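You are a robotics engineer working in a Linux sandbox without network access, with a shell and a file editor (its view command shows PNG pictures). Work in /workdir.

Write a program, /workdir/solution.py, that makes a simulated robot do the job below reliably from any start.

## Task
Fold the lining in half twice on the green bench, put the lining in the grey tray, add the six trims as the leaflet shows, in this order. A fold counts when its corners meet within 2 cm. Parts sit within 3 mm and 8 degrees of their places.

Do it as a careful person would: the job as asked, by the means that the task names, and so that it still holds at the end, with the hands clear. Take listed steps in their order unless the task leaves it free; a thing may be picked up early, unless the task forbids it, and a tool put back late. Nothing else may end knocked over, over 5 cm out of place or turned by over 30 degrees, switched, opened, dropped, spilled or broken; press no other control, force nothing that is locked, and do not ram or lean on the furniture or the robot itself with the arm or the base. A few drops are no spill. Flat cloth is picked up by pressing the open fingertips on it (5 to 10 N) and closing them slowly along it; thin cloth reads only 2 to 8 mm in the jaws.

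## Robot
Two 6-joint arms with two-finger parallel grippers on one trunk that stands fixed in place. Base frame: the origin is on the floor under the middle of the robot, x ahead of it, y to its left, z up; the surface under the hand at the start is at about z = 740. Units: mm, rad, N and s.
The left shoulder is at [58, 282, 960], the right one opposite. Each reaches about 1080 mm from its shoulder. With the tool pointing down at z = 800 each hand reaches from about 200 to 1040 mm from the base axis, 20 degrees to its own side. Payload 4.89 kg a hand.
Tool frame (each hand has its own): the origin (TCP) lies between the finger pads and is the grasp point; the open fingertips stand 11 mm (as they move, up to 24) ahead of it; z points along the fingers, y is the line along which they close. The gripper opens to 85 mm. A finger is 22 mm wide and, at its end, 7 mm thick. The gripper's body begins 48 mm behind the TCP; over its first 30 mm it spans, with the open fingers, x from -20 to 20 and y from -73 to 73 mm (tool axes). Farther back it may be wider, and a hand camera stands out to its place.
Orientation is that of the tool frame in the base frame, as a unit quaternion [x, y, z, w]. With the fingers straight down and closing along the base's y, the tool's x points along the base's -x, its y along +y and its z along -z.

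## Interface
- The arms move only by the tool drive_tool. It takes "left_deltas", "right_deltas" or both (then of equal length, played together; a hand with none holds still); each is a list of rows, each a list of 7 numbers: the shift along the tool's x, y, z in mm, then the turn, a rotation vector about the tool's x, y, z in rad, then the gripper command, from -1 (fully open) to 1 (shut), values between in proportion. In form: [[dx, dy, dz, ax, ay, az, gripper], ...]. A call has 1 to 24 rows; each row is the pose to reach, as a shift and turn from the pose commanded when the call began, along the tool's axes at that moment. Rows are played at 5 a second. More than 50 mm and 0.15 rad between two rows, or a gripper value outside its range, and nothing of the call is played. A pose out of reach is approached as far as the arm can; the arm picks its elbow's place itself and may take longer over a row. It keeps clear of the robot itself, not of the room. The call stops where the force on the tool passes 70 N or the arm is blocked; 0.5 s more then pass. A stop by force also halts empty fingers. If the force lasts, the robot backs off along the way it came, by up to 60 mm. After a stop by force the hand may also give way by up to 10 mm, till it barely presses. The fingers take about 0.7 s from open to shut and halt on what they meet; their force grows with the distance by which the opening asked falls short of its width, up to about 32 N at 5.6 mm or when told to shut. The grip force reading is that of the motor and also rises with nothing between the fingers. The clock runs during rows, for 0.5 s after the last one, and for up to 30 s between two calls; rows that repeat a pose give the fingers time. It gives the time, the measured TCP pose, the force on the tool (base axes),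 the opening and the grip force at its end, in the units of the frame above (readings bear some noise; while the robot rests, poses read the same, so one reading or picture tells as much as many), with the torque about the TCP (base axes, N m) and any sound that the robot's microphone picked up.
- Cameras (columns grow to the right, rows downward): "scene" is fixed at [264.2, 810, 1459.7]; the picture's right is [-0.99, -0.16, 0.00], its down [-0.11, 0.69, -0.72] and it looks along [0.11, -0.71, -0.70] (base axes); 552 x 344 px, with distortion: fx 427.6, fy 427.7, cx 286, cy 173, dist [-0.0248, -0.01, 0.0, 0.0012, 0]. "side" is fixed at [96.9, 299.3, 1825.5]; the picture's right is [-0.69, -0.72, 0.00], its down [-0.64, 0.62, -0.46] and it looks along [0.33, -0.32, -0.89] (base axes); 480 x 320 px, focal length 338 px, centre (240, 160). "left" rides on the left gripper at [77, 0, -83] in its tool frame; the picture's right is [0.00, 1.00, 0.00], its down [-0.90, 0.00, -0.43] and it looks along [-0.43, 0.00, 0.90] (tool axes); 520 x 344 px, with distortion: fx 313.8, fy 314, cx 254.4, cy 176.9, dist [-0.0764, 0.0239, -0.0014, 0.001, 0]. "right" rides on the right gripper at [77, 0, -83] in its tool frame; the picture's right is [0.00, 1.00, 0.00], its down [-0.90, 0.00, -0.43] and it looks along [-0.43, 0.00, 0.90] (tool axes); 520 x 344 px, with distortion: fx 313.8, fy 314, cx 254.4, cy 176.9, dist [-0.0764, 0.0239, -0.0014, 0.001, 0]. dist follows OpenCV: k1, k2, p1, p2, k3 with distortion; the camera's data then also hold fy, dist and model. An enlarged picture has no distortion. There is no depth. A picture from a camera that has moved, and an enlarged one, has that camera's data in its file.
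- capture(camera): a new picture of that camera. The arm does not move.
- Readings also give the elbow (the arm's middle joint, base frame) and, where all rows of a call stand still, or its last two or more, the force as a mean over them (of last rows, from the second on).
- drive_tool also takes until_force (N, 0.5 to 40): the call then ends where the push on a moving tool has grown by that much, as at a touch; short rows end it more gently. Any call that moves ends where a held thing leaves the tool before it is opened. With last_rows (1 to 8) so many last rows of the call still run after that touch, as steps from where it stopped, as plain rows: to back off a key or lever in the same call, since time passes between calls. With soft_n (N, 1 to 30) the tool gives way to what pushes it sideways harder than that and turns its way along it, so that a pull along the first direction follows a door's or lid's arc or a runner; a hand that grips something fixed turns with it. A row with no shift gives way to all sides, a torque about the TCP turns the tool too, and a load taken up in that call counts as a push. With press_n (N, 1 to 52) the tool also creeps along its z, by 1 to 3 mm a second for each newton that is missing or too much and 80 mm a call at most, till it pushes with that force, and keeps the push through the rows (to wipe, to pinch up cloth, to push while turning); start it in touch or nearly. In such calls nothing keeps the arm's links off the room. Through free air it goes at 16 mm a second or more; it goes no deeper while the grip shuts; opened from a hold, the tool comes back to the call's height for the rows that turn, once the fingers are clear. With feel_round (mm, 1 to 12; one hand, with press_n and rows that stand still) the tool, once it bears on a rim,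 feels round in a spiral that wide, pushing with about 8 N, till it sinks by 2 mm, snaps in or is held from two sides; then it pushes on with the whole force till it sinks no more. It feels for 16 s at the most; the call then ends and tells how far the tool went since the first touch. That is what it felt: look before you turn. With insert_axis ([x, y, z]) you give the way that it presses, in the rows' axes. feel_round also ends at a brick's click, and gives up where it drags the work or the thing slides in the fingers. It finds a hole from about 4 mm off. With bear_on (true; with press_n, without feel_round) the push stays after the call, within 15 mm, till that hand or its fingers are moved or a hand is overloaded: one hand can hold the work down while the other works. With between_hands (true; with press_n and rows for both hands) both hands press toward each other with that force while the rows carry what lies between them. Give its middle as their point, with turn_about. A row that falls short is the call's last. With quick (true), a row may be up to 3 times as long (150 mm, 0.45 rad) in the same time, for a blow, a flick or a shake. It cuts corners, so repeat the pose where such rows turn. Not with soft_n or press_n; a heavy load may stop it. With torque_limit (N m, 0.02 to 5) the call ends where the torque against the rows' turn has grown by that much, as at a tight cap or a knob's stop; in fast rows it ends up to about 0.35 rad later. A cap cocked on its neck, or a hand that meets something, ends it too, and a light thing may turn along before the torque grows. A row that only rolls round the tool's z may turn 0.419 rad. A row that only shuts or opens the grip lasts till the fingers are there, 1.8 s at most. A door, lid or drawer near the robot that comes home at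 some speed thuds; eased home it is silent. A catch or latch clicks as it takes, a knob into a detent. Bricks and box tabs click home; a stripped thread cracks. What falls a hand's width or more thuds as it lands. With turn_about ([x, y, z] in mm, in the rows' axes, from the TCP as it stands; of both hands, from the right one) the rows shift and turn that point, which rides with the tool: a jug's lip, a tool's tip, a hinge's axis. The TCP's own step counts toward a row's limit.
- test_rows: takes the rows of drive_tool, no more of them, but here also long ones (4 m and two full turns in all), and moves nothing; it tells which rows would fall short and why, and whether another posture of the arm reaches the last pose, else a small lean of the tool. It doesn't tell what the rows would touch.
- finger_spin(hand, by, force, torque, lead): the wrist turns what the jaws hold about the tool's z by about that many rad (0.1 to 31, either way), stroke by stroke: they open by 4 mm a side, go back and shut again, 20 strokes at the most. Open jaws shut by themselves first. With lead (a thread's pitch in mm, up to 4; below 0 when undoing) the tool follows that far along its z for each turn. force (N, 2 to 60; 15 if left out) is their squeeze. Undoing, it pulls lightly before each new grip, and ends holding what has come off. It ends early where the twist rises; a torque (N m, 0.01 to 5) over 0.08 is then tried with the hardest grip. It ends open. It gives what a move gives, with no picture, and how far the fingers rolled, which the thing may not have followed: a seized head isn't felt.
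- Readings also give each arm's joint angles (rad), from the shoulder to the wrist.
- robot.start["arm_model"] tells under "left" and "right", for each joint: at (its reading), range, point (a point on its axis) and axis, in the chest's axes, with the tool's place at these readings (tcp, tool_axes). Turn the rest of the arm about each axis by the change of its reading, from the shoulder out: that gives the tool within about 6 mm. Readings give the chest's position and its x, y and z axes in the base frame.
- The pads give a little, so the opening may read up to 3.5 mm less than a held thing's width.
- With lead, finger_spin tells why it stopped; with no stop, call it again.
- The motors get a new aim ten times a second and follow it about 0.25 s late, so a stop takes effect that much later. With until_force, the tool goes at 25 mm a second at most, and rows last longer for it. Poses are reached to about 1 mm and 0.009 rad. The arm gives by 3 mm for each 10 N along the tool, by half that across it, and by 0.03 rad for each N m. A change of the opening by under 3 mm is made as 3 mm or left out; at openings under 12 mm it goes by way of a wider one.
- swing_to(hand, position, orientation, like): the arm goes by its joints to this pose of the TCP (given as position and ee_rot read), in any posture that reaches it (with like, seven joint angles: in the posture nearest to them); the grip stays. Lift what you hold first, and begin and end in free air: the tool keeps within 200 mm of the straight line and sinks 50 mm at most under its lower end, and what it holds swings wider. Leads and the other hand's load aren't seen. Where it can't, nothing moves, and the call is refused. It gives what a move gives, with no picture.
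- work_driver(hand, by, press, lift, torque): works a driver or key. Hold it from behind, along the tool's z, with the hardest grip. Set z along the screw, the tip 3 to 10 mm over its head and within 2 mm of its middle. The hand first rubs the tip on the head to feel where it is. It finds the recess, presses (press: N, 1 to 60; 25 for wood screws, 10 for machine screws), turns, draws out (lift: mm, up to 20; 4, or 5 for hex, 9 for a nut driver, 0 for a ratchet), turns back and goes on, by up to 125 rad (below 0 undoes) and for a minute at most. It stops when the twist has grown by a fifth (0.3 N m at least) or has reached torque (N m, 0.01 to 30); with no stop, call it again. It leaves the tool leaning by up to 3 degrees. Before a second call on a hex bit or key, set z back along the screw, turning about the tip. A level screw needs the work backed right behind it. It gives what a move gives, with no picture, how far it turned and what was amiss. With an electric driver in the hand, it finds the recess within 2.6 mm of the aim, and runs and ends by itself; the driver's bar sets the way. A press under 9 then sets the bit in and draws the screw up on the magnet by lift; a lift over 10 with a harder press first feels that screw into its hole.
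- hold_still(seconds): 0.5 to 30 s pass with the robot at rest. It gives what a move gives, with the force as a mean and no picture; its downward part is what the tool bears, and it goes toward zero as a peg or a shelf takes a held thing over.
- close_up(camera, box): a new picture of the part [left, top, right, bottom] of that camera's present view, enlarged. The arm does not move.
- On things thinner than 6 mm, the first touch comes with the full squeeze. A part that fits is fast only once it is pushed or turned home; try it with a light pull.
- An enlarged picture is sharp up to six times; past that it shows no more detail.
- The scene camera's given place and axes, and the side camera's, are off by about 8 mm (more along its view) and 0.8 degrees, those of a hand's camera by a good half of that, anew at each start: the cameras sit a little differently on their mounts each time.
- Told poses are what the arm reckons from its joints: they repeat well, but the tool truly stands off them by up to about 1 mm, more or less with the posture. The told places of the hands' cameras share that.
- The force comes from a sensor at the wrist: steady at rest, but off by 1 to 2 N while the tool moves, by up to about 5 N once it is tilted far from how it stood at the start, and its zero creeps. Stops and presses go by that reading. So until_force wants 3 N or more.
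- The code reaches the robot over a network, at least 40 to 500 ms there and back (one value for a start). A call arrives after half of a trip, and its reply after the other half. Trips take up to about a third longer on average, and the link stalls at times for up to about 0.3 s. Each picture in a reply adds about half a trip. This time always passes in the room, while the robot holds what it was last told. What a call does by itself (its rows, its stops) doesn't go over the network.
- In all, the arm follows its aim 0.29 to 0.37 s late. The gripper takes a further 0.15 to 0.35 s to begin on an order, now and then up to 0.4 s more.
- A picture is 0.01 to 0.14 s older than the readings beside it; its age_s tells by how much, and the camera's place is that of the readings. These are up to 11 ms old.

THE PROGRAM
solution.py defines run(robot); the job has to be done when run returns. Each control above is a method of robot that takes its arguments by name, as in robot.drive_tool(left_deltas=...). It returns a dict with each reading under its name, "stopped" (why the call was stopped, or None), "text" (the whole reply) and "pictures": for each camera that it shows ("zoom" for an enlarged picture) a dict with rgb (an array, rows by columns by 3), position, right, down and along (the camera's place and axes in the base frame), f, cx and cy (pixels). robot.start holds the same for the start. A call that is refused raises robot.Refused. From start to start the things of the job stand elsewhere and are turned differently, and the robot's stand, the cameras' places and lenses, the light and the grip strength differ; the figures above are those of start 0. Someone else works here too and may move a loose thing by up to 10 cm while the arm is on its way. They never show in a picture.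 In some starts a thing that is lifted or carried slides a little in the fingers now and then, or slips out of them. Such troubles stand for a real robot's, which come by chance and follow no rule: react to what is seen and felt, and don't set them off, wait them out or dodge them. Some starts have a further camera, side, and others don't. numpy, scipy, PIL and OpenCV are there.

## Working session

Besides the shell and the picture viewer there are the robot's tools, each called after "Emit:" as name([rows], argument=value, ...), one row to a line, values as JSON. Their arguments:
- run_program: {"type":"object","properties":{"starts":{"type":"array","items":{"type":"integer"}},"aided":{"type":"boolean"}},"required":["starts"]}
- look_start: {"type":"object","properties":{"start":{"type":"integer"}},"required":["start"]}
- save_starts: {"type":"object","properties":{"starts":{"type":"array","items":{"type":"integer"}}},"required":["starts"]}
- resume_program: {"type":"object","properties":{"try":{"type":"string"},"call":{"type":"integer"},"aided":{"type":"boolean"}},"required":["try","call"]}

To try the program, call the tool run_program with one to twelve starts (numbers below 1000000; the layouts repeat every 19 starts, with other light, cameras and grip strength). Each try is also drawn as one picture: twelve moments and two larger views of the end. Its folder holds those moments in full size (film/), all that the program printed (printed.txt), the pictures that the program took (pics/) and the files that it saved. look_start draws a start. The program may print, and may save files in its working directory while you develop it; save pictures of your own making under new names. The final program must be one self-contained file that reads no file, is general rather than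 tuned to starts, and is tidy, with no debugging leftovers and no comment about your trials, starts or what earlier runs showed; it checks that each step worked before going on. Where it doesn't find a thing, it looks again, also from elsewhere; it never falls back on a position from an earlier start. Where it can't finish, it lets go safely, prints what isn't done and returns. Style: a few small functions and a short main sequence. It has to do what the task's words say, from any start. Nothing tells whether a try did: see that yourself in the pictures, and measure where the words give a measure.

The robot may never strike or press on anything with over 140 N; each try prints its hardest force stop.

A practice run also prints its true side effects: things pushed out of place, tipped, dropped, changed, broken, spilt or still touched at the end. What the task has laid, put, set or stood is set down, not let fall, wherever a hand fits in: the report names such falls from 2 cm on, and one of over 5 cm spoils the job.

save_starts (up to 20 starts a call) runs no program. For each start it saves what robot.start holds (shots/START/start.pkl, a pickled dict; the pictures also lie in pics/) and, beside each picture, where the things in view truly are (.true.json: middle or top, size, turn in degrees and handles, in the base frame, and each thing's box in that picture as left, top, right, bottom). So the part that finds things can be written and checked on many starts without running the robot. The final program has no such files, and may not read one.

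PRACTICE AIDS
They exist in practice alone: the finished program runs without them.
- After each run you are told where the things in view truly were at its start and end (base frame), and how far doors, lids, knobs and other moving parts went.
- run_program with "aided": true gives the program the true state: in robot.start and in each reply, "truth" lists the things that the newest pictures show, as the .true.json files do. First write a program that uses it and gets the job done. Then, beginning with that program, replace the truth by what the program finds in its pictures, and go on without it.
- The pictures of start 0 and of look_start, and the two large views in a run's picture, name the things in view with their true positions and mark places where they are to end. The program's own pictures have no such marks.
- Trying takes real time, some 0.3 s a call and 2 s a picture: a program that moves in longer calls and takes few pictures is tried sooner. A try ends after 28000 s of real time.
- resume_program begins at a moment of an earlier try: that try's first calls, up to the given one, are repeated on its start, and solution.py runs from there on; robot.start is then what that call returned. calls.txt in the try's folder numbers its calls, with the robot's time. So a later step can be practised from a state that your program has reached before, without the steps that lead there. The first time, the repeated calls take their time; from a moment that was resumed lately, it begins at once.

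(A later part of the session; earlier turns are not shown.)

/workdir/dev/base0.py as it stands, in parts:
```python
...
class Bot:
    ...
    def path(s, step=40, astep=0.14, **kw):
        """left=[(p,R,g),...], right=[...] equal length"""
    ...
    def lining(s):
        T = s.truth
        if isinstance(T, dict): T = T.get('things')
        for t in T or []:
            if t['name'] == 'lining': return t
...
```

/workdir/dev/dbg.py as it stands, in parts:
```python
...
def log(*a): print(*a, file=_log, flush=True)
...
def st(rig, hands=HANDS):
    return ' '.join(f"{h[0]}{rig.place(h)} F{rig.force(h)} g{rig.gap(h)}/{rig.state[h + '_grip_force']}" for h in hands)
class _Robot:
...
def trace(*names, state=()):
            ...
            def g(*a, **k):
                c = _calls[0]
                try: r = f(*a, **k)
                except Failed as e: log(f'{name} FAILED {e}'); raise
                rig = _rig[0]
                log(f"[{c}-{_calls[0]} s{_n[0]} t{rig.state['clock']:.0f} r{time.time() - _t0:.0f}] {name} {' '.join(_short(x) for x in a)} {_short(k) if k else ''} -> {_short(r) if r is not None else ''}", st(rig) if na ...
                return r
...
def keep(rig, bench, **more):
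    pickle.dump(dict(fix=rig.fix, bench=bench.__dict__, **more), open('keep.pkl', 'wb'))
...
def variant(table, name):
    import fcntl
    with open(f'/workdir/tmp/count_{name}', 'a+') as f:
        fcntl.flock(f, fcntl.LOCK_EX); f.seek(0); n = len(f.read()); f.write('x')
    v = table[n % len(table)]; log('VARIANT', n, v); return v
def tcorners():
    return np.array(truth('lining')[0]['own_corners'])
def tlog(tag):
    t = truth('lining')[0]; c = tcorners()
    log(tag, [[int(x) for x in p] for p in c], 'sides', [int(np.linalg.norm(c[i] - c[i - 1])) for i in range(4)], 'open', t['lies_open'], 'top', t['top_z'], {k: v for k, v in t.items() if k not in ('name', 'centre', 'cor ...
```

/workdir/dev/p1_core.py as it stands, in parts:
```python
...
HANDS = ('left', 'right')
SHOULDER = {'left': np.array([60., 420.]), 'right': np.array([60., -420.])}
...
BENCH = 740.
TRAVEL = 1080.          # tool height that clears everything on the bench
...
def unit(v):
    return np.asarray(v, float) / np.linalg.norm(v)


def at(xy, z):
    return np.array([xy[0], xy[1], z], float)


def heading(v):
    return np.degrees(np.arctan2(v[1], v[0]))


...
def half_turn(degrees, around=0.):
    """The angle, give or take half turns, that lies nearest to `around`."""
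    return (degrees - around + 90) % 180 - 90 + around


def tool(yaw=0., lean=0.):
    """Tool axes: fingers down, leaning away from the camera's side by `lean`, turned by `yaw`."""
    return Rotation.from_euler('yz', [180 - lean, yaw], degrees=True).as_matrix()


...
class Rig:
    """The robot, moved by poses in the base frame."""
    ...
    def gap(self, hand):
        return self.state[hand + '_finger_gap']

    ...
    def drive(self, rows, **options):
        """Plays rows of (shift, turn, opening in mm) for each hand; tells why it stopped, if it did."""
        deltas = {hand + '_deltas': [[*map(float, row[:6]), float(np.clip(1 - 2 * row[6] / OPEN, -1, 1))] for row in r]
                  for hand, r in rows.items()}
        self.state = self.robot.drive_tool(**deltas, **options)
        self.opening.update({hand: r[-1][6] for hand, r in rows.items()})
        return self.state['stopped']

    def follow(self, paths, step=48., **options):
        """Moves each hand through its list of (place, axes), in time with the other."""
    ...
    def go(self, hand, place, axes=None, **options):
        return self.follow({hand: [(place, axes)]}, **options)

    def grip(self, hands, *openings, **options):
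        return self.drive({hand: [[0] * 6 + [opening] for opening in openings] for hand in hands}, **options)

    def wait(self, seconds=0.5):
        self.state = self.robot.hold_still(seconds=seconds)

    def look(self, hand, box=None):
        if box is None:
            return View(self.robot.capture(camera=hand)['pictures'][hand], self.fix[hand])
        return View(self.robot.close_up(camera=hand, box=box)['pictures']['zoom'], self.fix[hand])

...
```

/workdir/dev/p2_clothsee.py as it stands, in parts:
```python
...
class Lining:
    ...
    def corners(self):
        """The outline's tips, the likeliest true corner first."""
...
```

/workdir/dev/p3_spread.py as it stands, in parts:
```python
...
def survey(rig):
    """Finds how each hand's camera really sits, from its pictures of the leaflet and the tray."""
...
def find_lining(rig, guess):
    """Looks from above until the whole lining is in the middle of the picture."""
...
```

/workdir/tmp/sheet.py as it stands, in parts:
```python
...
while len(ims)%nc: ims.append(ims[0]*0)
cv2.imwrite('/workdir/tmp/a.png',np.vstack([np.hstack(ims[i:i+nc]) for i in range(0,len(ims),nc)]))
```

```bash
cd /workdir; for d in runs/010_*; do echo == $d; grep -E "VARIANT|LAID|FOLD|ERR|pinch2|width|!call" $d/log.txt | grep -v until_force | sed -E 's/\{.*Grasp.*\}" *\}//; s/pinch2.*->/pinch ->/; s/F\[[^]]*\]//g; s/ +/ /g; s/\{\}$//' | cut -c1-170; done
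cat > tmp/multi.py <<'E'
import sys,glob,cv2,numpy as np,os
# multi.py runprefix idx1,idx2,.. [crop l,t,r,b] : one row per run, negative indexes from the end
ds=sorted(glob.glob(f'/workdir/runs/{sys.argv[1]}*')); idx=[int(i) for i in sys.argv[2].split(',')]
crop=[int(i) for i in sys.argv[3].split(',')] if len(sys.argv)>3 else [0,0,520,344]
nc=int(sys.argv[4]) if len(sys.argv)>4 else len(idx)
W=min(1560//nc,520); H=int(W*(crop[3]-crop[1])/(crop[2]-crop[0])); ims=[]
for d in ds:
    fs=sorted(glob.glob(d+'/s[0-9]*.png'))
    for i in idx:
        try:
            f=fs[i-1 if i>0 else i]; im=cv2.resize(cv2.imread(f)[crop[1]:crop[3],crop[0]:crop[2]],(W,H),interpolation=cv2.INTER_CUBIC)
            cv2.putText(im,d.split('start')[-1]+' '+os.path.basename(f)[:-4],(4,14),0,0.5,(0,255,255),1)
        except IndexError: im=np.zeros((H,W,3),np.uint8)
        ims.append(im)
while len(ims)%nc: ims.append(ims[0]*0)
cv2.imwrite('/workdir/tmp/a.png',np.vstack([np.hstack(ims[i:i+nc]) for i in range(0,len(ims),nc)]))
E
python3 tmp/multi.py 010 17,19,-1 110,10,390,270 6
```

```text
== runs/010_start0
VARIANT 1 {'mode': 'along', 'opening': 55.0, 'inset': 4.0}
[48-52 s15 t74 r93] pinch -> True l[ 416.9 -231.8 765.2] g2.7/3.1 r[ 505.8 -356.8 765. ] g2.4/32.0
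width 192.70000000000002 l[ 304.7 -66.4 1075. ] g1.9/32.2 r[ 306.1 -263.1 1076. ] g2.4/31.7
LAID [[298, -283, 741], [277, -18, 741], [559, -33, 741], [564, -305, 741]] sides [266, 265, 282, 272] open 0.87 top 768.0 
[68-72 s17 t119 r205] pinch -> True l[586.9 -90.7 765.1] g1.9/32.2 r[ 574.2 -245.9 765.1] g2.7/6.1
width 166.39999999999998 l[ 304.4 -78.3 1072.1] g1.9/32.0 r[ 304.4 -248.7 1073.8] g2.7/5.4
LAID [[282, -301, 741], [266, -29, 741], [560, -90, 741], [561, -279, 741]] sides [279, 272, 300, 189] open 0.77 top 772.0 
[88-92 s19 t165 r284] pinch -> True l[272.7 -93.1 765.5] g1.9/31.9 r[ 269.1 -252.4 766.4] g1.9/9.1
FOLD1 [[555, -324, 747], [548, -85, 745], [555, -80, 741], [548, -289, 741]] sides [36, 239, 9, 209] open 0.37 top 780.0 
ERR [-7. -5.] [ 7. -35.]
== runs/010_start114
VARIANT 7 {'mode': 'across', 'opening': 42.0, 'inset': 4.0}
[48-52 s15 t78 r89] pinch -> True l[ 373.7 -253.5 765.3] g1.9/19.3 r[ 476.1 -405.5 765.8] g1.9/22.3
width 284.4 l[ 304.8 -19.5 1042.9] g1.9/18.9 r[ 305.7 -307.9 1042.9] g1.9/20.9
LAID [[252, -316, 741], [254, -11, 741], [510, -5, 741], [531, -301, 741]] sides [279, 305, 256, 296] open 0.89 top 755.0 
[68-72 s17 t128 r200] pinch -> True l[492.1 -16.5 766.3] g3.0/15.5 r[ 488.6 -299.1 765.6] g3.3/4.8
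width 289.59999999999997 l[ 304.5 -16.6 1042.2] g1.9/13.1 r[ 305.6 -310.2 1043.4] g3.3/4.7
LAID [[284, -320, 741], [283, -9, 741], [484, -6, 741], [521, -308, 741]] sides [237, 311, 201, 304] open 0.8 top 756.0 
[88-92 s19 t178 r278] pinch -> False l[332.2 -28.2 765.5] g1.9/21.4 r[ 332.8 -306.8 766.2] g0.0/30.3
FOLD1 [[292, -321, 741], [296, -9, 741], [484, -7, 741], [522, -308, 741]] sides [230, 312, 188, 303] open 0.79 top 756.0 
ERR [-188. -2.] [-230. -13.]
== runs/010_start133
VARIANT 3 {'mode': 'along', 'opening': 42.0, 'inset': 4.0}
[48-52 s15 t78 r87] pinch -> True l[ 405. -226.9 765.7] g2.2/11.2 r[ 506.8 -367.6 766. ] g2.5/9.0
width 221.39999999999998 l[ 305.4 -51.3 1074.5] g2.2/11.2 r[ 305.4 -276.7 1074.9] g2.5/9.4
LAID [[268, -333, 741], [256, -22, 741], [564, -16, 741], [566, -316, 741]] sides [298, 311, 308, 300] open 0.93 top 764.0 
[68-72 s17 t128 r198] pinch -> True l[552.7 -62.8 765.5] g2.5/3.5 r[ 563.7 -266.7 766.2] g2.5/4.6
width 221.8 l[ 306.4 -51.3 1074.8] g2.5/3.7 r[ 305.1 -277.1 1074.4] g2.5/4.8
LAID [[270, -320, 741], [260, -9, 741], [569, -17, 741], [556, -300, 741]] sides [286, 311, 309, 283] open 0.88 top 768.0 
[88-92 s19 t176 r276] pinch -> True l[273.8 -56.2 765.4] g2.5/6.5 r[ 274.2 -269.7 767.5] g2.2/7.6
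FOLD1 [[552, -275, 745], [529, -11, 743], [567, -8, 741], [541, -318, 742]] sides [44, 265, 38, 311] open 0.4 top 765.0 
ERR [-38. -3.] [11. 43.]
== runs/010_start19
VARIANT 6 {'mode': 'across', 'opening': 42.0, 'inset': -4.0}
[48-52 s15 t74 r79] pinch -> True l[ 373.3 -244.7 765.3] g2.1/21.0 r[ 484.4 -401.2 765.3] g2.1/24.0
width 284.1 l[ 304.9 -20. 1051.4] g2.1/21.8 r[ 304.5 -308.1 1050.8] g2.1/23.8
LAID [[242, -319, 741], [244, -15, 741], [546, -5, 741], [535, -317, 742]] sides [293, 304, 302, 312] open 0.96 top 757.0 
[68-72 s17 t122 r181] pinch -> True l[505.5 -19. 765.6] g4.0/6.2 r[ 497.7 -300.7 765.6] g2.3/10.9
width 284.7 l[ 305.5 -19.6 1051. ] g2.1/37.0 r[ 305. -308.3 1050.1] g2.7/10.6
LAID [[279, -356, 741], [247, -48, 741], [540, -14, 741], [562, -318, 741]] sides [285, 309, 294, 304] open 0.92 top 756.0 
[88-92 s19 t171 r255] pinch -> False l[290.6 -59.4 765.2] g2.7/16.9 r[ 315.6 -338.4 766.3] g0.0/27.9
FOLD1 [[273, -350, 741], [318, -59, 743], [549, -15, 741], [566, -319, 741]] sides [294, 294, 235, 304] open 0.89 top 761.0 
ERR [-231. -44.] [-293. -31.]
== runs/010_start38
VARIANT 2 {'mode': 'along', 'opening': 42.0, 'inset': -4.0}
[48-52 s15 t70 r84] pinch -> True l[ 398.6 -225.4 765.5] g2.2/8.6 r[ 508.5 -376. 765.7] g2.2/6.0
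width 244.3 l[ 305.5 -40. 1075. ] g3.0/9.6 r[ 305. -288.3 1074.9] g2.2/6.7
LAID [[256, -315, 741], [265, -3, 741], [568, -24, 741], [565, -298, 742]] sides [309, 312, 303, 274] open 0.93 top 757.0 
[68-72 s17 t114 r185] pinch -> True l[543.8 -55.8 765.2] g2.2/7.9 r[ 552.9 -257.5 765.9] g3.0/4.9
width 213.0 l[ 305. -55.8 1074.5] g2.2/7.8 r[ 305. -272.8 1074. ] g3.3/6.5
LAID [[268, -334, 741], [263, -21, 741], [572, -34, 741], [568, -297, 741]] sides [302, 313, 309, 263] open 0.94 top 758.0 
[88-92 s19 t158 r262] pinch -> False l[276.7 -61.8 765. ] g1.9/9.4 r[ 277.3 -292.4 766.9] g0.0/18.1
FOLD1 [[261, -324, 741], [255, -43, 741], [569, -17, 741], [566, -300, 741]] sides [305, 281, 315, 283] open 0.94 top 759.0 
ERR [-314. -26.] [-305. -24.]
== runs/010_start57
VARIANT 0 {'mode': 'along', 'opening': 55.0, 'inset': -4.0}
[48-52 s15 t71 r83] pinch -> True l[ 406.2 -228.5 765.4] g11.7/30.0 r[ 504.9 -363.7 765.3] g12.1/29.7
width 230.6 l[ 305.7 -46.4 1075.2] g12.1/29.6 r[ 305.3 -281. 1075.2] g12.1/29.0
LAID [[265, -334, 741], [257, -24, 741], [565, -9, 741], [567, -309, 741]] sides [303, 310, 308, 300] open 0.96 top 756.0 
[68-72 s17 t118 r178] pinch -> True l[551.6 -61.7 765.4] g11.7/28.7 r[ 554.3 -253.7 765.1] g2.0/29.6
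width 210.20000000000002 l[ 305.4 -58.4 1074.2] g11.3/28.4 r[ 305.8 -272.6 1074.5] g2.0/29.9
LAID [[305, -331, 741], [258, -35, 741], [567, -23, 741], [568, -281, 741]] sides [267, 299, 309, 258] open 0.87 top 769.0 
[88-92 s19 t162 r260] pinch -> True l[266.8 -89.1 765.5] g11.3/29.0 r[ 277.7 -287.9 766.2] g2.3/29.7
FOLD1 [[586, -264, 751], [541, -49, 744], [562, -26, 741], [557, -275, 740]] sides [32, 219, 31, 249] open 0.37 top 775.0 
ERR [-21. -23.] [29. 11.]
== runs/010_start76
VARIANT 4 {'mode': 'across', 'opening': 55.0, 'inset': -4.0}
[48-52 s15 t77 r91] pinch -> True l[ 367.6 -257.4 765.2] g2.7/4.6 r[ 470.1 -400.6 765.2] g2.0/22.5
width 283.9 l[ 304.8 -20.1 1037.7] g2.7/5.1 r[ 306. -308. 1037.8] g2.0/22.7
LAID [[247, -310, 741], [265, 0, 741], [547, -7, 742], [505, -312, 741]] sides [258, 310, 282, 307] open 0.87 top 756.0 
[68-72 s17 t128 r223] pinch -> True l[495.7 -14.3 767.5] g8.8/19.7 r[ 478.9 -295.1 765.2] g2.4/21.8
width 286.20000000000005 l[ 304.8 -18.9 1038.2] g2.7/6.1 r[ 306. -309.1 1037.4] g2.4/21.5
LAID [[281, -349, 741], [264, -36, 741], [515, -16, 741], [517, -320, 752]] sides [238, 313, 251, 304] open 0.85 top 765.0 
[88-92 s19 t177 r307] pinch -> False l[318.3 -46.8 765.4] g2.4/22.9 r[ 330.2 -330. 766.1] g0.0/18.8
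FOLD1 [[284, -336, 741], [288, -27, 741], [515, -18, 741], [507, -326, 741]] sides [223, 309, 227, 308] open 0.82 top 765.0 
ERR [-227. -9.] [-223. -10.]
== runs/010_start95
VARIANT 5 {'mode': 'across', 'opening': 55.0, 'inset': 4.0}
[48-52 s15 t87 r99] pinch -> False l[ 368. -265.8 764.9] g1.9/36.7 r[ 462.2 -403.6 765.8] g0.0/28.6
 !call 55 drive_tool [] stopped=None ['left hand out of reach, approached as far as the arm can: row 4 (row 4: the arm would meet the other arm; short by 48.0 mm and 0.0 
LAID [[378, -402, 741], [317, -346, 741], [357, -219, 741], [502, -423, 741]] sides [125, 82, 133, 250] open 0.37 top 791.0 
[64-68 s17 t131 r185] pinch -> True l[ 357.2 -280.6 764.9] g2.4/36.7 r[ 445.2 -400.4 766.2] g1.9/36.7
width 280.59999999999997 l[ 305.2 -21.6 1029.1] g2.4/36.9 r[ 305. -306.2 1030.4] g1.9/36.5
LAID [[361, -380, 741], [271, -84, 743], [504, -10, 741], [520, -296, 741]] sides [179, 309, 244, 286] open 0.68 top 768.0 
[84-88 s19 t184 r294] pinch -> True l[335.2 -83.7 765.8] g7.6/14.2 r[ 413.3 -353.2 765.5] g1.9/36.7
FOLD1 [[511, -323, 745], [358, -64, 751], [504, -10, 741], [516, -285, 741]] sides [38, 300, 155, 275] open 0.37 top 770.0 
ERR [-146. -54.] [ -5. -38.]
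```

View /workdir/tmp/a.png

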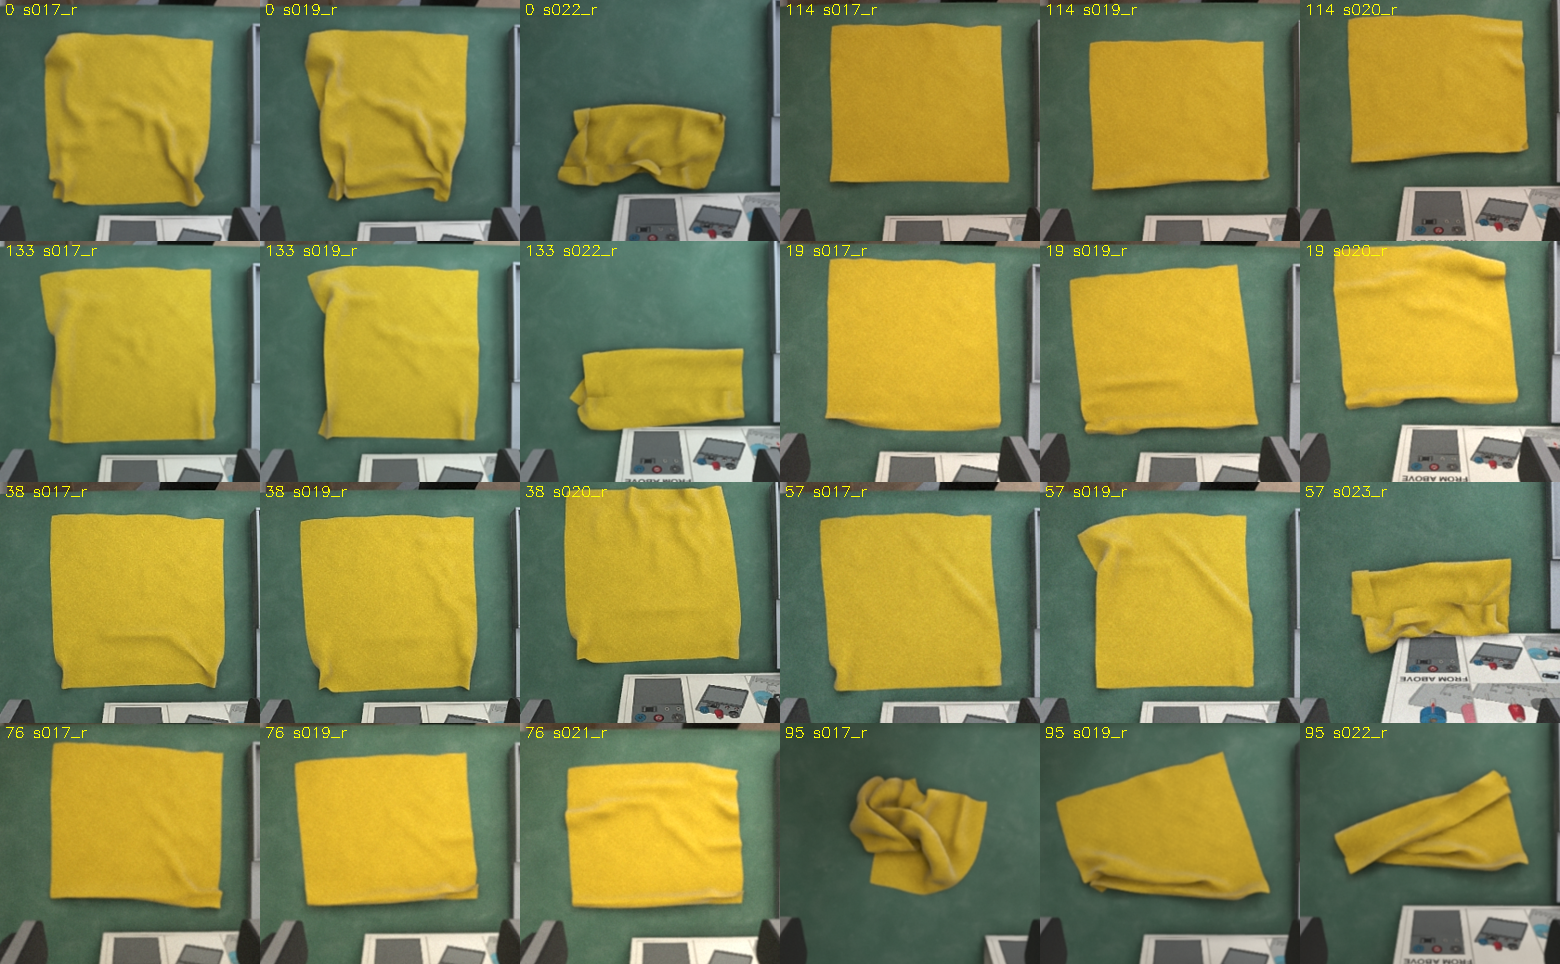

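```bash
cd /workdir; cat > dev/e8.py <<'E'
SIDE = 310.
TABLE = [dict(D=D, opening=D + o, lean=l, h=h) for D, o, l, h in
         [(29, 5, 0, 5), (29, 14, 25, 5), (35, 5, 25, 12), (35, 14, 0, 12), (23, 8, 0, 12), (23, 14, 25, 5)]]
class Grasp:
    def __init__(s, hand, corner, towards, v, side=13.):
        s.edge, s.close = sorted(corner.edges, key=lambda e: -e @ towards)
        inward = unit(s.edge - (s.edge @ s.close) * s.close)
        s.held = corner.place + s.close * v['D'] + inward * side
        s.xy = s.held - s.close * v['opening'] / 2
        s.yaw = half_turn(heading(s.close) - 90, -60 if hand == 'left' else 60)
        s.axes = tool(s.yaw)
def pinch2(rig, grasps, opening):
    rig.opening.update({hand: opening for hand in grasps})
    rig.follow({hand: [(at(g.xy, 900), g.axes), (at(g.xy, BENCH + 28), g.axes)] for hand, g in grasps.items()})
    rig.grip(grasps, *[opening] * 5, press_n=7)
    ops = [*np.linspace(opening, 0, 12)[1:], 0, 0, 0]
    lag = [opening] + ops[:-1]
    rig.drive({h: [[*(g.axes.T @ at(g.close, 0)) * (opening - l) / 2, 0, 0, 0, o] for o, l in zip(ops, lag)] for h, g in grasps.items()}, press_n=7)
    rig.grip(grasps, 0, 0)
    return all(rig.gap(hand) > 0.8 for hand in grasps)
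def release(rig, hands):
    rig.grip(hands, *np.linspace(8, 80, 5), 80, 80)
    rig.follow({hand: [(rig.place(hand) + [0, 0, 80], None)] for hand in hands}, step=25)
def tip_pose(hand, tip, yaw, trail=0.):
    """fingertips at tip; trail>0: wrist towards -x"""
    for t in np.arange(trail, -40, -1.):
        axes = Rotation.from_euler('y', -t, degrees=True).as_matrix() @ tool(yaw)
        place = tip - axes[:, 2] * 25
        if np.linalg.norm((place - axes[:, 2] * 242)[:2] - SHOULDER[hand]) > np.interp(place[2], [850, 1090], [290, 180]): break
    return place, axes
def lay2(rig, site, left, right, v):
    across = unit(left.place - right.place)
    G = {'left': Grasp('left', left, -across, v), 'right': Grasp('right', right, across, v)}
    rig.follow({hand: [(at(g.xy, TRAVEL), g.axes)] for hand, g in G.items()})
    if not pinch2(rig, G, v['opening']):
        return release(rig, HANDS)
    sides = {'left': np.array([0., 1.]), 'right': np.array([0., -1.])}
    yaw = {h: half_turn(90, G[h].yaw + (heading(-sides[h]) - heading(G[h].edge) + 180) % 360 - 180) for h in HANDS}
    log('yaws', yaw, {h: G[h].yaw for h in HANDS})
    width = min(np.linalg.norm(G['left'].held - G['right'].held), SIDE - 70)
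    high = BENCH + SIDE - v['D'] + 25
    x0 = site[0] + 175
    P = lambda h, x, z, w, t=0: tip_pose(h, at([x, site[1]] + sides[h] * w / 2, z), yaw[h], t)
    rig.follow({h: [(at(G[h].held, 900), None), P(h, x0 - 60, high, width)] for h in HANDS}, step=30)
    rig.follow({h: [(P(h, x0 - 60, high, SIDE + 10)[0], None)] for h in HANDS}, step=5, until_force=3)
    width = rig.place('left')[1] - rig.place('right')[1] - 4
    log('width', width, st(rig))
    xe = site[0] - SIDE / 2 + 31
    rig.follow({h: [P(h, x0, high, width)] for h in HANDS}, step=15)
    rig.wait(1.5)
    rig.follow({h: [P(h, x0 - 10, high - 25, width), P(h, xe + 60, BENCH + 30, width, v['lean']), P(h, xe, BENCH + v['h'], width, v['lean'])] for h in HANDS}, step=15)
    log('laid', st(rig))
    rig.look('left'); tlog('held')
    release(rig, HANDS)
def nearest(lining, xy):
    return min(lining.corners(), key=lambda c: np.linalg.norm(c.place - xy[:2]))
def fold1(rig, L, v):
    c = tcorners(); near = sorted(c, key=lambda p: -p[0])
    far = sorted(near[2:], key=lambda p: -p[1]); near = sorted(near[:2], key=lambda p: -p[1])
    left, right = nearest(L, near[0]), nearest(L, near[1])
    log('vis err', left.place - near[0][:2], right.place - near[1][:2])
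    across = unit(left.place - right.place)
    G = {'left': Grasp('left', left, -across, v), 'right': Grasp('right', right, across, v)}
    rig.follow({hand: [(at(g.xy, TRAVEL), g.axes)] for hand, g in G.items()})
    if not pinch2(rig, G, v['opening']):
        return release(rig, HANDS)
    rig.look('left'); tlog('pinched')
    a, b = (near[0] + near[1])[:2] / 2, (far[0] + far[1])[:2] / 2
    n = unit(b - a); m = (a + b) / 2
    paths = {}
    for h in HANDS:
        s = G[h].held; e = s - 2 * ((s - m) @ n) * n; r = np.linalg.norm(e - s) / 2
        paths[h] = [tip_pose(h, at((s + e) / 2 - n * r * np.cos(t), BENCH + 1 + (v['h'] + 3) * t / np.pi + 0.85 * r * np.sin(t)), G[h].yaw, v['lean'] * t / np.pi)
                    for t in np.linspace(0, np.pi, 13)[1:]]
    rig.follow(paths, step=20)
    log('folded', st(rig))
    rig.look('left'); tlog('held')
    release(rig, HANDS)
def slide(rig, hand, xy, shift, force):
    rig.opening[hand] = 0
    rig.follow({hand: [(at(xy, 900), tool()), (at(xy, BENCH + 38), None)]})
    rig.grip([hand], *[0] * 6, press_n=force)
    d = rig.axes(hand).T @ at(shift, 0)
    rig.drive({hand: [[*(d * k), 0, 0, 0, 0] for k in [*np.linspace(0, 1, 7)[1:], 1, 1]]}, press_n=force)
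    log('slid', st(rig, [hand]))
    rig.go(hand, rig.place(hand) + [0, 0, 60], step=20)
trace('find_lining', state=('pinch2', 'release'))
def run(robot):
    v = variant(TABLE, 'e8')
    rig = Rig(robot)
    bench = survey(rig); keep(rig, bench)
    site = np.array([405., -164.])
    L = find_lining(rig, np.array([420., -340.]))
    c = tcorners()
    lay2(rig, site, nearest(L, c[2]), nearest(L, c[3]), v)
    L = find_lining(rig, site); tlog('LAID')
    fold1(rig, L, v)
    L = find_lining(rig, site - [50, 0]); tlog('FOLD1')
    c = tcorners(); log('ERR', (c[1] - c[2])[:2], (c[0] - c[3])[:2])
    slide(rig, 'left', c[1][:2] + [22, -22], np.array([-12., 12.]), 2 if v['h'] == 5 else 5)
    L = find_lining(rig, site - [50, 0]); tlog('SLID')
E
rm -f tmp/count_e8; dev/mk e8
cat > tmp/lg <<'E'
#!/bin/bash
for d in /workdir/runs/$1*; do echo == ${d##*/}; grep -E "VARIANT|FAILED|!call|$2" $d/log.txt | grep -v until_force | sed -E 's/pinch2.*->/pinch ->/; s/F\[[^]]*\]//g; s/ +/ /g; s/\{\}$//; s/np.float64//g' | cut -c1-${3:-170}; done
E
chmod +x tmp/lg
```

```text
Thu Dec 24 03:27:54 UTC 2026
```

Emit:
run_program(starts=[0,19,38,57,76,95], aided=true)

```text
start 0: the program ran to its end; ended at 164 s after 92 calls; force stops 0; side effects: none; picture: runs/011_start0/film.png
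truly, at the start (base frame, mm): lining middle [407.0, -355.0, 753.0], its own corners [[380.0, -401.0, 741.0], [317.0, -346.0, 741.0], [361.0, -203.0, 741.0], [522.0, -417.0, 741.0]], 38% lying open; green bench top [620.0, 125.0, 740.0], turned 90.0 degrees; grey tray top [360.0, 170.0, 746.0], turned -90.0 degrees; small webbing roll middle [540.0, 433.0, 761.0], turned -9.0 degrees; small thread cone middle [466.0, 446.0, 788.0], turned -84.0 degrees; zip tape roll middle [418.0, 368.0, 764.0], turned -84.0 degrees; wound bobbin middle [406.0, 421.0, 755.0], turned 35.0 degrees; wound bobbin middle [357.0, 361.0, 755.0], turned -50.0 degrees; strap buckle middle [247.0, 392.0, 755.0], turned 75.0 degrees; tray leaflet middle [690.0, -10.0, 873.0], turned -90.0 degrees; grey tray middle [420.0, 170.0, 774.0], turned -90.0 degrees; trims board middle [400.0, 401.0, 747.0], turned -84.0 degrees; roll of pouch cloth middle [854.0, -400.0, 782.0], turned -180.0 degrees
truly, at the end (base frame, mm): lining middle [328.0, -156.0, 742.0], its own corners [[297.0, -313.0, 748.0], [300.0, -1.0, 744.0], [248.0, -1.0, 751.0], [262.0, -314.0, 754.0]], 49% lying open; green bench top [620.0, 125.0, 740.0], turned 90.0 degrees; grey tray top [360.0, 170.0, 746.0], turned -90.0 degrees; small webbing roll middle [540.0, 433.0, 761.0], turned -9.0 degrees; small thread cone middle [466.0, 446.0, 788.0], turned -84.0 degrees; zip tape roll middle [418.0, 368.0, 764.0], turned -84.0 degrees; wound bobbin middle [406.0, 421.0, 755.0], turned 35.0 degrees; wound bobbin middle [357.0, 361.0, 755.0], turned -50.0 degrees; strap buckle middle [247.0, 392.0, 755.0], turned 75.0 degrees; trims board middle [400.0, 401.0, 747.0], turned -84.0 degrees; grey tray middle [420.0, 170.0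, 774.0], turned -90.0 degrees; tray leaflet middle [690.0, -10.0, 873.0], turned -90.0 degrees

start 19: the program ran to its end; ended at 143 s after 89 calls; force stops 0; side effects: none; picture: runs/011_start19/film.png
truly, at the start (base frame, mm): lining middle [407.0, -355.0, 753.0], its own corners [[380.0, -401.0, 741.0], [317.0, -346.0, 741.0], [362.0, -203.0, 741.0], [522.0, -416.0, 741.0]], 38% lying open; green bench top [620.0, 125.0, 740.0], turned 90.0 degrees; grey tray top [360.0, 170.0, 746.0], turned -90.0 degrees; small webbing roll middle [540.0, 433.0, 761.0], turned -9.0 degrees; small thread cone middle [465.0, 446.0, 788.0], turned -84.0 degrees; zip tape roll middle [418.0, 368.0, 764.0], turned -84.0 degrees; wound bobbin middle [406.0, 421.0, 755.0], turned 35.0 degrees; wound bobbin middle [357.0, 361.0, 755.0], turned -50.0 degrees; strap buckle middle [247.0, 392.0, 755.0], turned 75.0 degrees; tray leaflet middle [690.0, -10.0, 873.0], turned -90.0 degrees; trims board middle [399.0, 401.0, 747.0], turned -84.0 degrees; grey tray middle [420.0, 170.0, 774.0], turned -90.0 degrees; roll of pouch cloth middle [854.0, -400.0, 782.0], turned -180.0 degrees
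truly, at the end (base frame, mm): lining middle [404.0, -354.0, 753.0], its own corners [[376.0, -400.0, 741.0], [313.0, -341.0, 741.0], [356.0, -229.0, 741.0], [510.0, -418.0, 741.0]], 36% lying open; green bench top [620.0, 125.0, 740.0], turned 90.0 degrees; grey tray top [360.0, 170.0, 746.0], turned -90.0 degrees; small webbing roll middle [540.0, 433.0, 761.0], turned -9.0 degrees; small thread cone middle [465.0, 446.0, 788.0], turned -84.0 degrees; zip tape roll middle [418.0, 368.0, 764.0], turned -84.0 degrees; wound bobbin middle [406.0, 421.0, 755.0], turned 35.0 degrees; wound bobbin middle [357.0, 361.0, 755.0], turned -50.0 degrees; strap buckle middle [247.0, 392.0, 755.0], turned 75.0 degrees; trims board middle [399.0, 401.0, 747.0], turned -84.0 degrees; grey tray middle [420.0, 170.0, 774.0], turned -90.0 degrees

start 38: the program ran to its end; ended at 154 s after 92 calls; force stops 0; side effects: none; picture: runs/011_start38/film.png
truly, at the start (base frame, mm): lining middle [407.0, -355.0, 753.0], its own corners [[380.0, -401.0, 741.0], [317.0, -346.0, 741.0], [361.0, -203.0, 741.0], [522.0, -417.0, 741.0]], 38% lying open; green bench top [620.0, 125.0, 740.0], turned 90.0 degrees; grey tray top [360.0, 170.0, 746.0], turned -90.0 degrees; small webbing roll middle [540.0, 433.0, 761.0], turned -9.0 degrees; small thread cone middle [466.0, 446.0, 788.0], turned -84.0 degrees; zip tape roll middle [418.0, 368.0, 764.0], turned -84.0 degrees; wound bobbin middle [406.0, 421.0, 755.0], turned 35.0 degrees; wound bobbin middle [357.0, 361.0, 755.0], turned -50.0 degrees; strap buckle middle [247.0, 392.0, 755.0], turned 75.0 degrees; grey tray middle [420.0, 170.0, 774.0], turned -90.0 degrees; tray leaflet middle [690.0,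 -10.0, 873.0], turned -90.0 degrees; trims board middle [400.0, 401.0, 747.0], turned -84.0 degrees
truly, at the end (base frame, mm): lining middle [334.0, -151.0, 744.0], its own corners [[346.0, -295.0, 755.0], [330.0, -5.0, 745.0], [263.0, -7.0, 760.0], [303.0, -310.0, 743.0]], 42% lying open; green bench top [620.0, 125.0, 740.0], turned 90.0 degrees; grey tray top [360.0, 170.0, 746.0], turned -90.0 degrees; small webbing roll middle [540.0, 433.0, 761.0], turned -9.0 degrees; small thread cone middle [466.0, 446.0, 788.0], turned -84.0 degrees; zip tape roll middle [418.0, 368.0, 764.0], turned -84.0 degrees; wound bobbin middle [406.0, 421.0, 755.0], turned 35.0 degrees; wound bobbin middle [357.0, 361.0, 755.0], turned -50.0 degrees; strap buckle middle [247.0, 392.0, 755.0], turned 75.0 degrees; trims board middle [400.0, 401.0, 747.0], turned -84.0 degrees; grey tray middle [420.0, 170.0, 774.0], turned -90.0 degrees; tray leaflet middle [690.0, -10.0, 873.0], turned -90.0 degrees

start 57: the program ran to its end; ended at 140 s after 89 calls; force stops 0; side effects: none; picture: runs/011_start57/film.png
truly, at the start (base frame, mm): lining middle [407.0, -355.0, 753.0], its own corners [[380.0, -401.0, 741.0], [317.0, -346.0, 741.0], [361.0, -203.0, 741.0], [522.0, -417.0, 741.0]], 38% lying open; green bench top [620.0, 125.0, 740.0], turned 90.0 degrees; grey tray top [360.0, 170.0, 746.0], turned -90.0 degrees; small webbing roll middle [540.0, 433.0, 761.0], turned -9.0 degrees; small thread cone middle [466.0, 446.0, 788.0], turned -84.0 degrees; zip tape roll middle [418.0, 368.0, 764.0], turned -84.0 degrees; wound bobbin middle [406.0, 421.0, 755.0], turned 35.0 degrees; wound bobbin middle [357.0, 361.0, 755.0], turned -50.0 degrees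; strap buckle middle [247.0, 392.0, 755.0], turned 75.0 degrees; grey tray middle [420.0, 170.0, 774.0], turned -90.0 degrees; tray leaflet middle [690.0, -10.0, 873.0], turned -90.0 degrees; trims board middle [400.0, 401.0, 747.0], turned -84.0 degrees; roll of pouch cloth middle [854.0, -400.0, 782.0], turned -180.0 degrees
truly, at the end (base frame, mm): lining middle [400.0, -356.0, 752.0], its own corners [[373.0, -399.0, 741.0], [307.0, -342.0, 741.0], [365.0, -206.0, 741.0], [501.0, -427.0, 741.0]], 38% lying open; green bench top [620.0, 125.0, 740.0], turned 90.0 degrees; grey tray top [360.0, 170.0, 746.0], turned -90.0 degrees; small webbing roll middle [540.0, 433.0, 761.0], turned -9.0 degrees; small thread cone middle [466.0, 446.0, 788.0], turned -84.0 degrees; zip tape roll middle [418.0, 368.0, 764.0], turned -84.0 degrees; wound bobbin middle [406.0, 421.0, 755.0], turned 35.0 degrees; wound bobbin middle [357.0, 361.0, 755.0], turned -50.0 degrees; strap buckle middle [247.0, 392.0, 755.0], turned 75.0 degrees; trims board middle [400.0, 401.0, 747.0], turned -84.0 degrees; grey tray middle [420.0, 170.0, 774.0], turned -90.0 degrees

start 76: the program ran to its end; ended at 174 s after 92 calls; force stops 0; side effects: none; picture: runs/011_start76/film.png
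truly, at the start (base frame, mm): lining middle [407.0, -355.0, 753.0], its own corners [[380.0, -401.0, 741.0], [317.0, -346.0, 741.0], [361.0, -203.0, 741.0], [522.0, -417.0, 741.0]], 38% lying open; green bench top [620.0, 125.0, 740.0], turned 90.0 degrees; grey tray top [360.0, 170.0, 746.0], turned -90.0 degrees; small webbing roll middle [540.0, 433.0, 761.0], turned -9.0 degrees; small thread cone middle [466.0, 446.0, 788.0], turned -84.0 degrees; zip tape roll middle [418.0, 368.0, 764.0], turned -84.0 degrees; wound bobbin middle [406.0, 421.0, 755.0], turned 35.0 degrees; wound bobbin middle [357.0, 361.0, 755.0], turned -50.0 degrees; strap buckle middle [247.0, 392.0, 755.0], turned 75.0 degrees; tray leaflet middle [690.0, -10.0, 873.0], turned -90.0 degrees; grey tray middle [420.0, 170.0, 774.0], turned -90.0 degrees; trims board middle [400.0, 401.0, 747.0], turned -84.0 degrees; roll of pouch cloth middle [854.0, -400.0, 782.0], turned -180.0 degrees
truly, at the end (base frame, mm): lining middle [338.0, -158.0, 742.0], its own corners [[326.0, -318.0, 747.0], [324.0, -3.0, 744.0], [279.0, -4.0, 742.0], [294.0, -317.0, 744.0]], 46% lying open; green bench top [620.0, 125.0, 740.0], turned 90.0 degrees; grey tray top [360.0, 170.0, 746.0], turned -90.0 degrees; small webbing roll middle [540.0, 433.0, 761.0], turned -9.0 degrees; small thread cone middle [466.0, 446.0, 788.0], turned -84.0 degrees; zip tape roll middle [418.0, 368.0, 764.0], turned -84.0 degrees; wound bobbin middle [406.0, 421.0, 755.0], turned 35.0 degrees; wound bobbin middle [357.0, 361.0, 755.0], turned -50.0 degrees; strap buckle middle [247.0, 392.0, 755.0], turned 75.0 degrees; trims board middle [400.0, 401.0, 747.0], turned -84.0 degrees; grey tray middle [420.0, 170.0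, 774.0], turned -90.0 degrees; tray leaflet middle [690.0, -10.0, 873.0], turned -90.0 degrees

start 95: the program ran to its end; ended at 180 s after 92 calls; force stops 0; side effects: none; picture: runs/011_start95/film.png
truly, at the start (base frame, mm): lining middle [407.0, -355.0, 753.0], its own corners [[380.0, -401.0, 741.0], [317.0, -346.0, 741.0], [361.0, -203.0, 741.0], [522.0, -417.0, 741.0]], 38% lying open; green bench top [620.0, 125.0, 740.0], turned 90.0 degrees; grey tray top [360.0, 170.0, 746.0], turned -90.0 degrees; small webbing roll middle [540.0, 433.0, 761.0], turned -9.0 degrees; small thread cone middle [466.0, 446.0, 788.0], turned -84.0 degrees; zip tape roll middle [418.0, 368.0, 764.0], turned -84.0 degrees; wound bobbin middle [406.0, 421.0, 755.0], turned 35.0 degrees; wound bobbin middle [357.0, 361.0, 755.0], turned -50.0 degrees; strap buckle middle [247.0, 392.0, 755.0], turned 75.0 degrees; tray leaflet middle [690.0, -10.0, 873.0], turned -90.0 degrees; grey tray middle [420.0, 170.0, 774.0], turned -90.0 degrees; trims board middle [400.0, 401.0, 747.0], turned -84.0 degrees
truly, at the end (base frame, mm): lining middle [348.0, -157.0, 743.0], its own corners [[351.0, -314.0, 744.0], [334.0, -3.0, 744.0], [286.0, -8.0, 752.0], [306.0, -315.0, 743.0]], 45% lying open; grey tray top [360.0, 170.0, 746.0], turned -90.0 degrees; small webbing roll middle [540.0, 433.0, 761.0], turned -9.0 degrees; small thread cone middle [466.0, 446.0, 788.0], turned -84.0 degrees; zip tape roll middle [418.0, 368.0, 764.0], turned -84.0 degrees; wound bobbin middle [406.0, 421.0, 755.0], turned 35.0 degrees; wound bobbin middle [357.0, 361.0, 755.0], turned -50.0 degrees; strap buckle middle [247.0, 392.0, 755.0], turned 75.0 degrees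; trims board middle [400.0, 401.0, 747.0], turned -84.0 degrees; grey tray middle [420.0, 170.0, 774.0], turned -90.0 degrees; tray leaflet middle [690.0, -10.0, 873.0], turned -90.0 degrees
```

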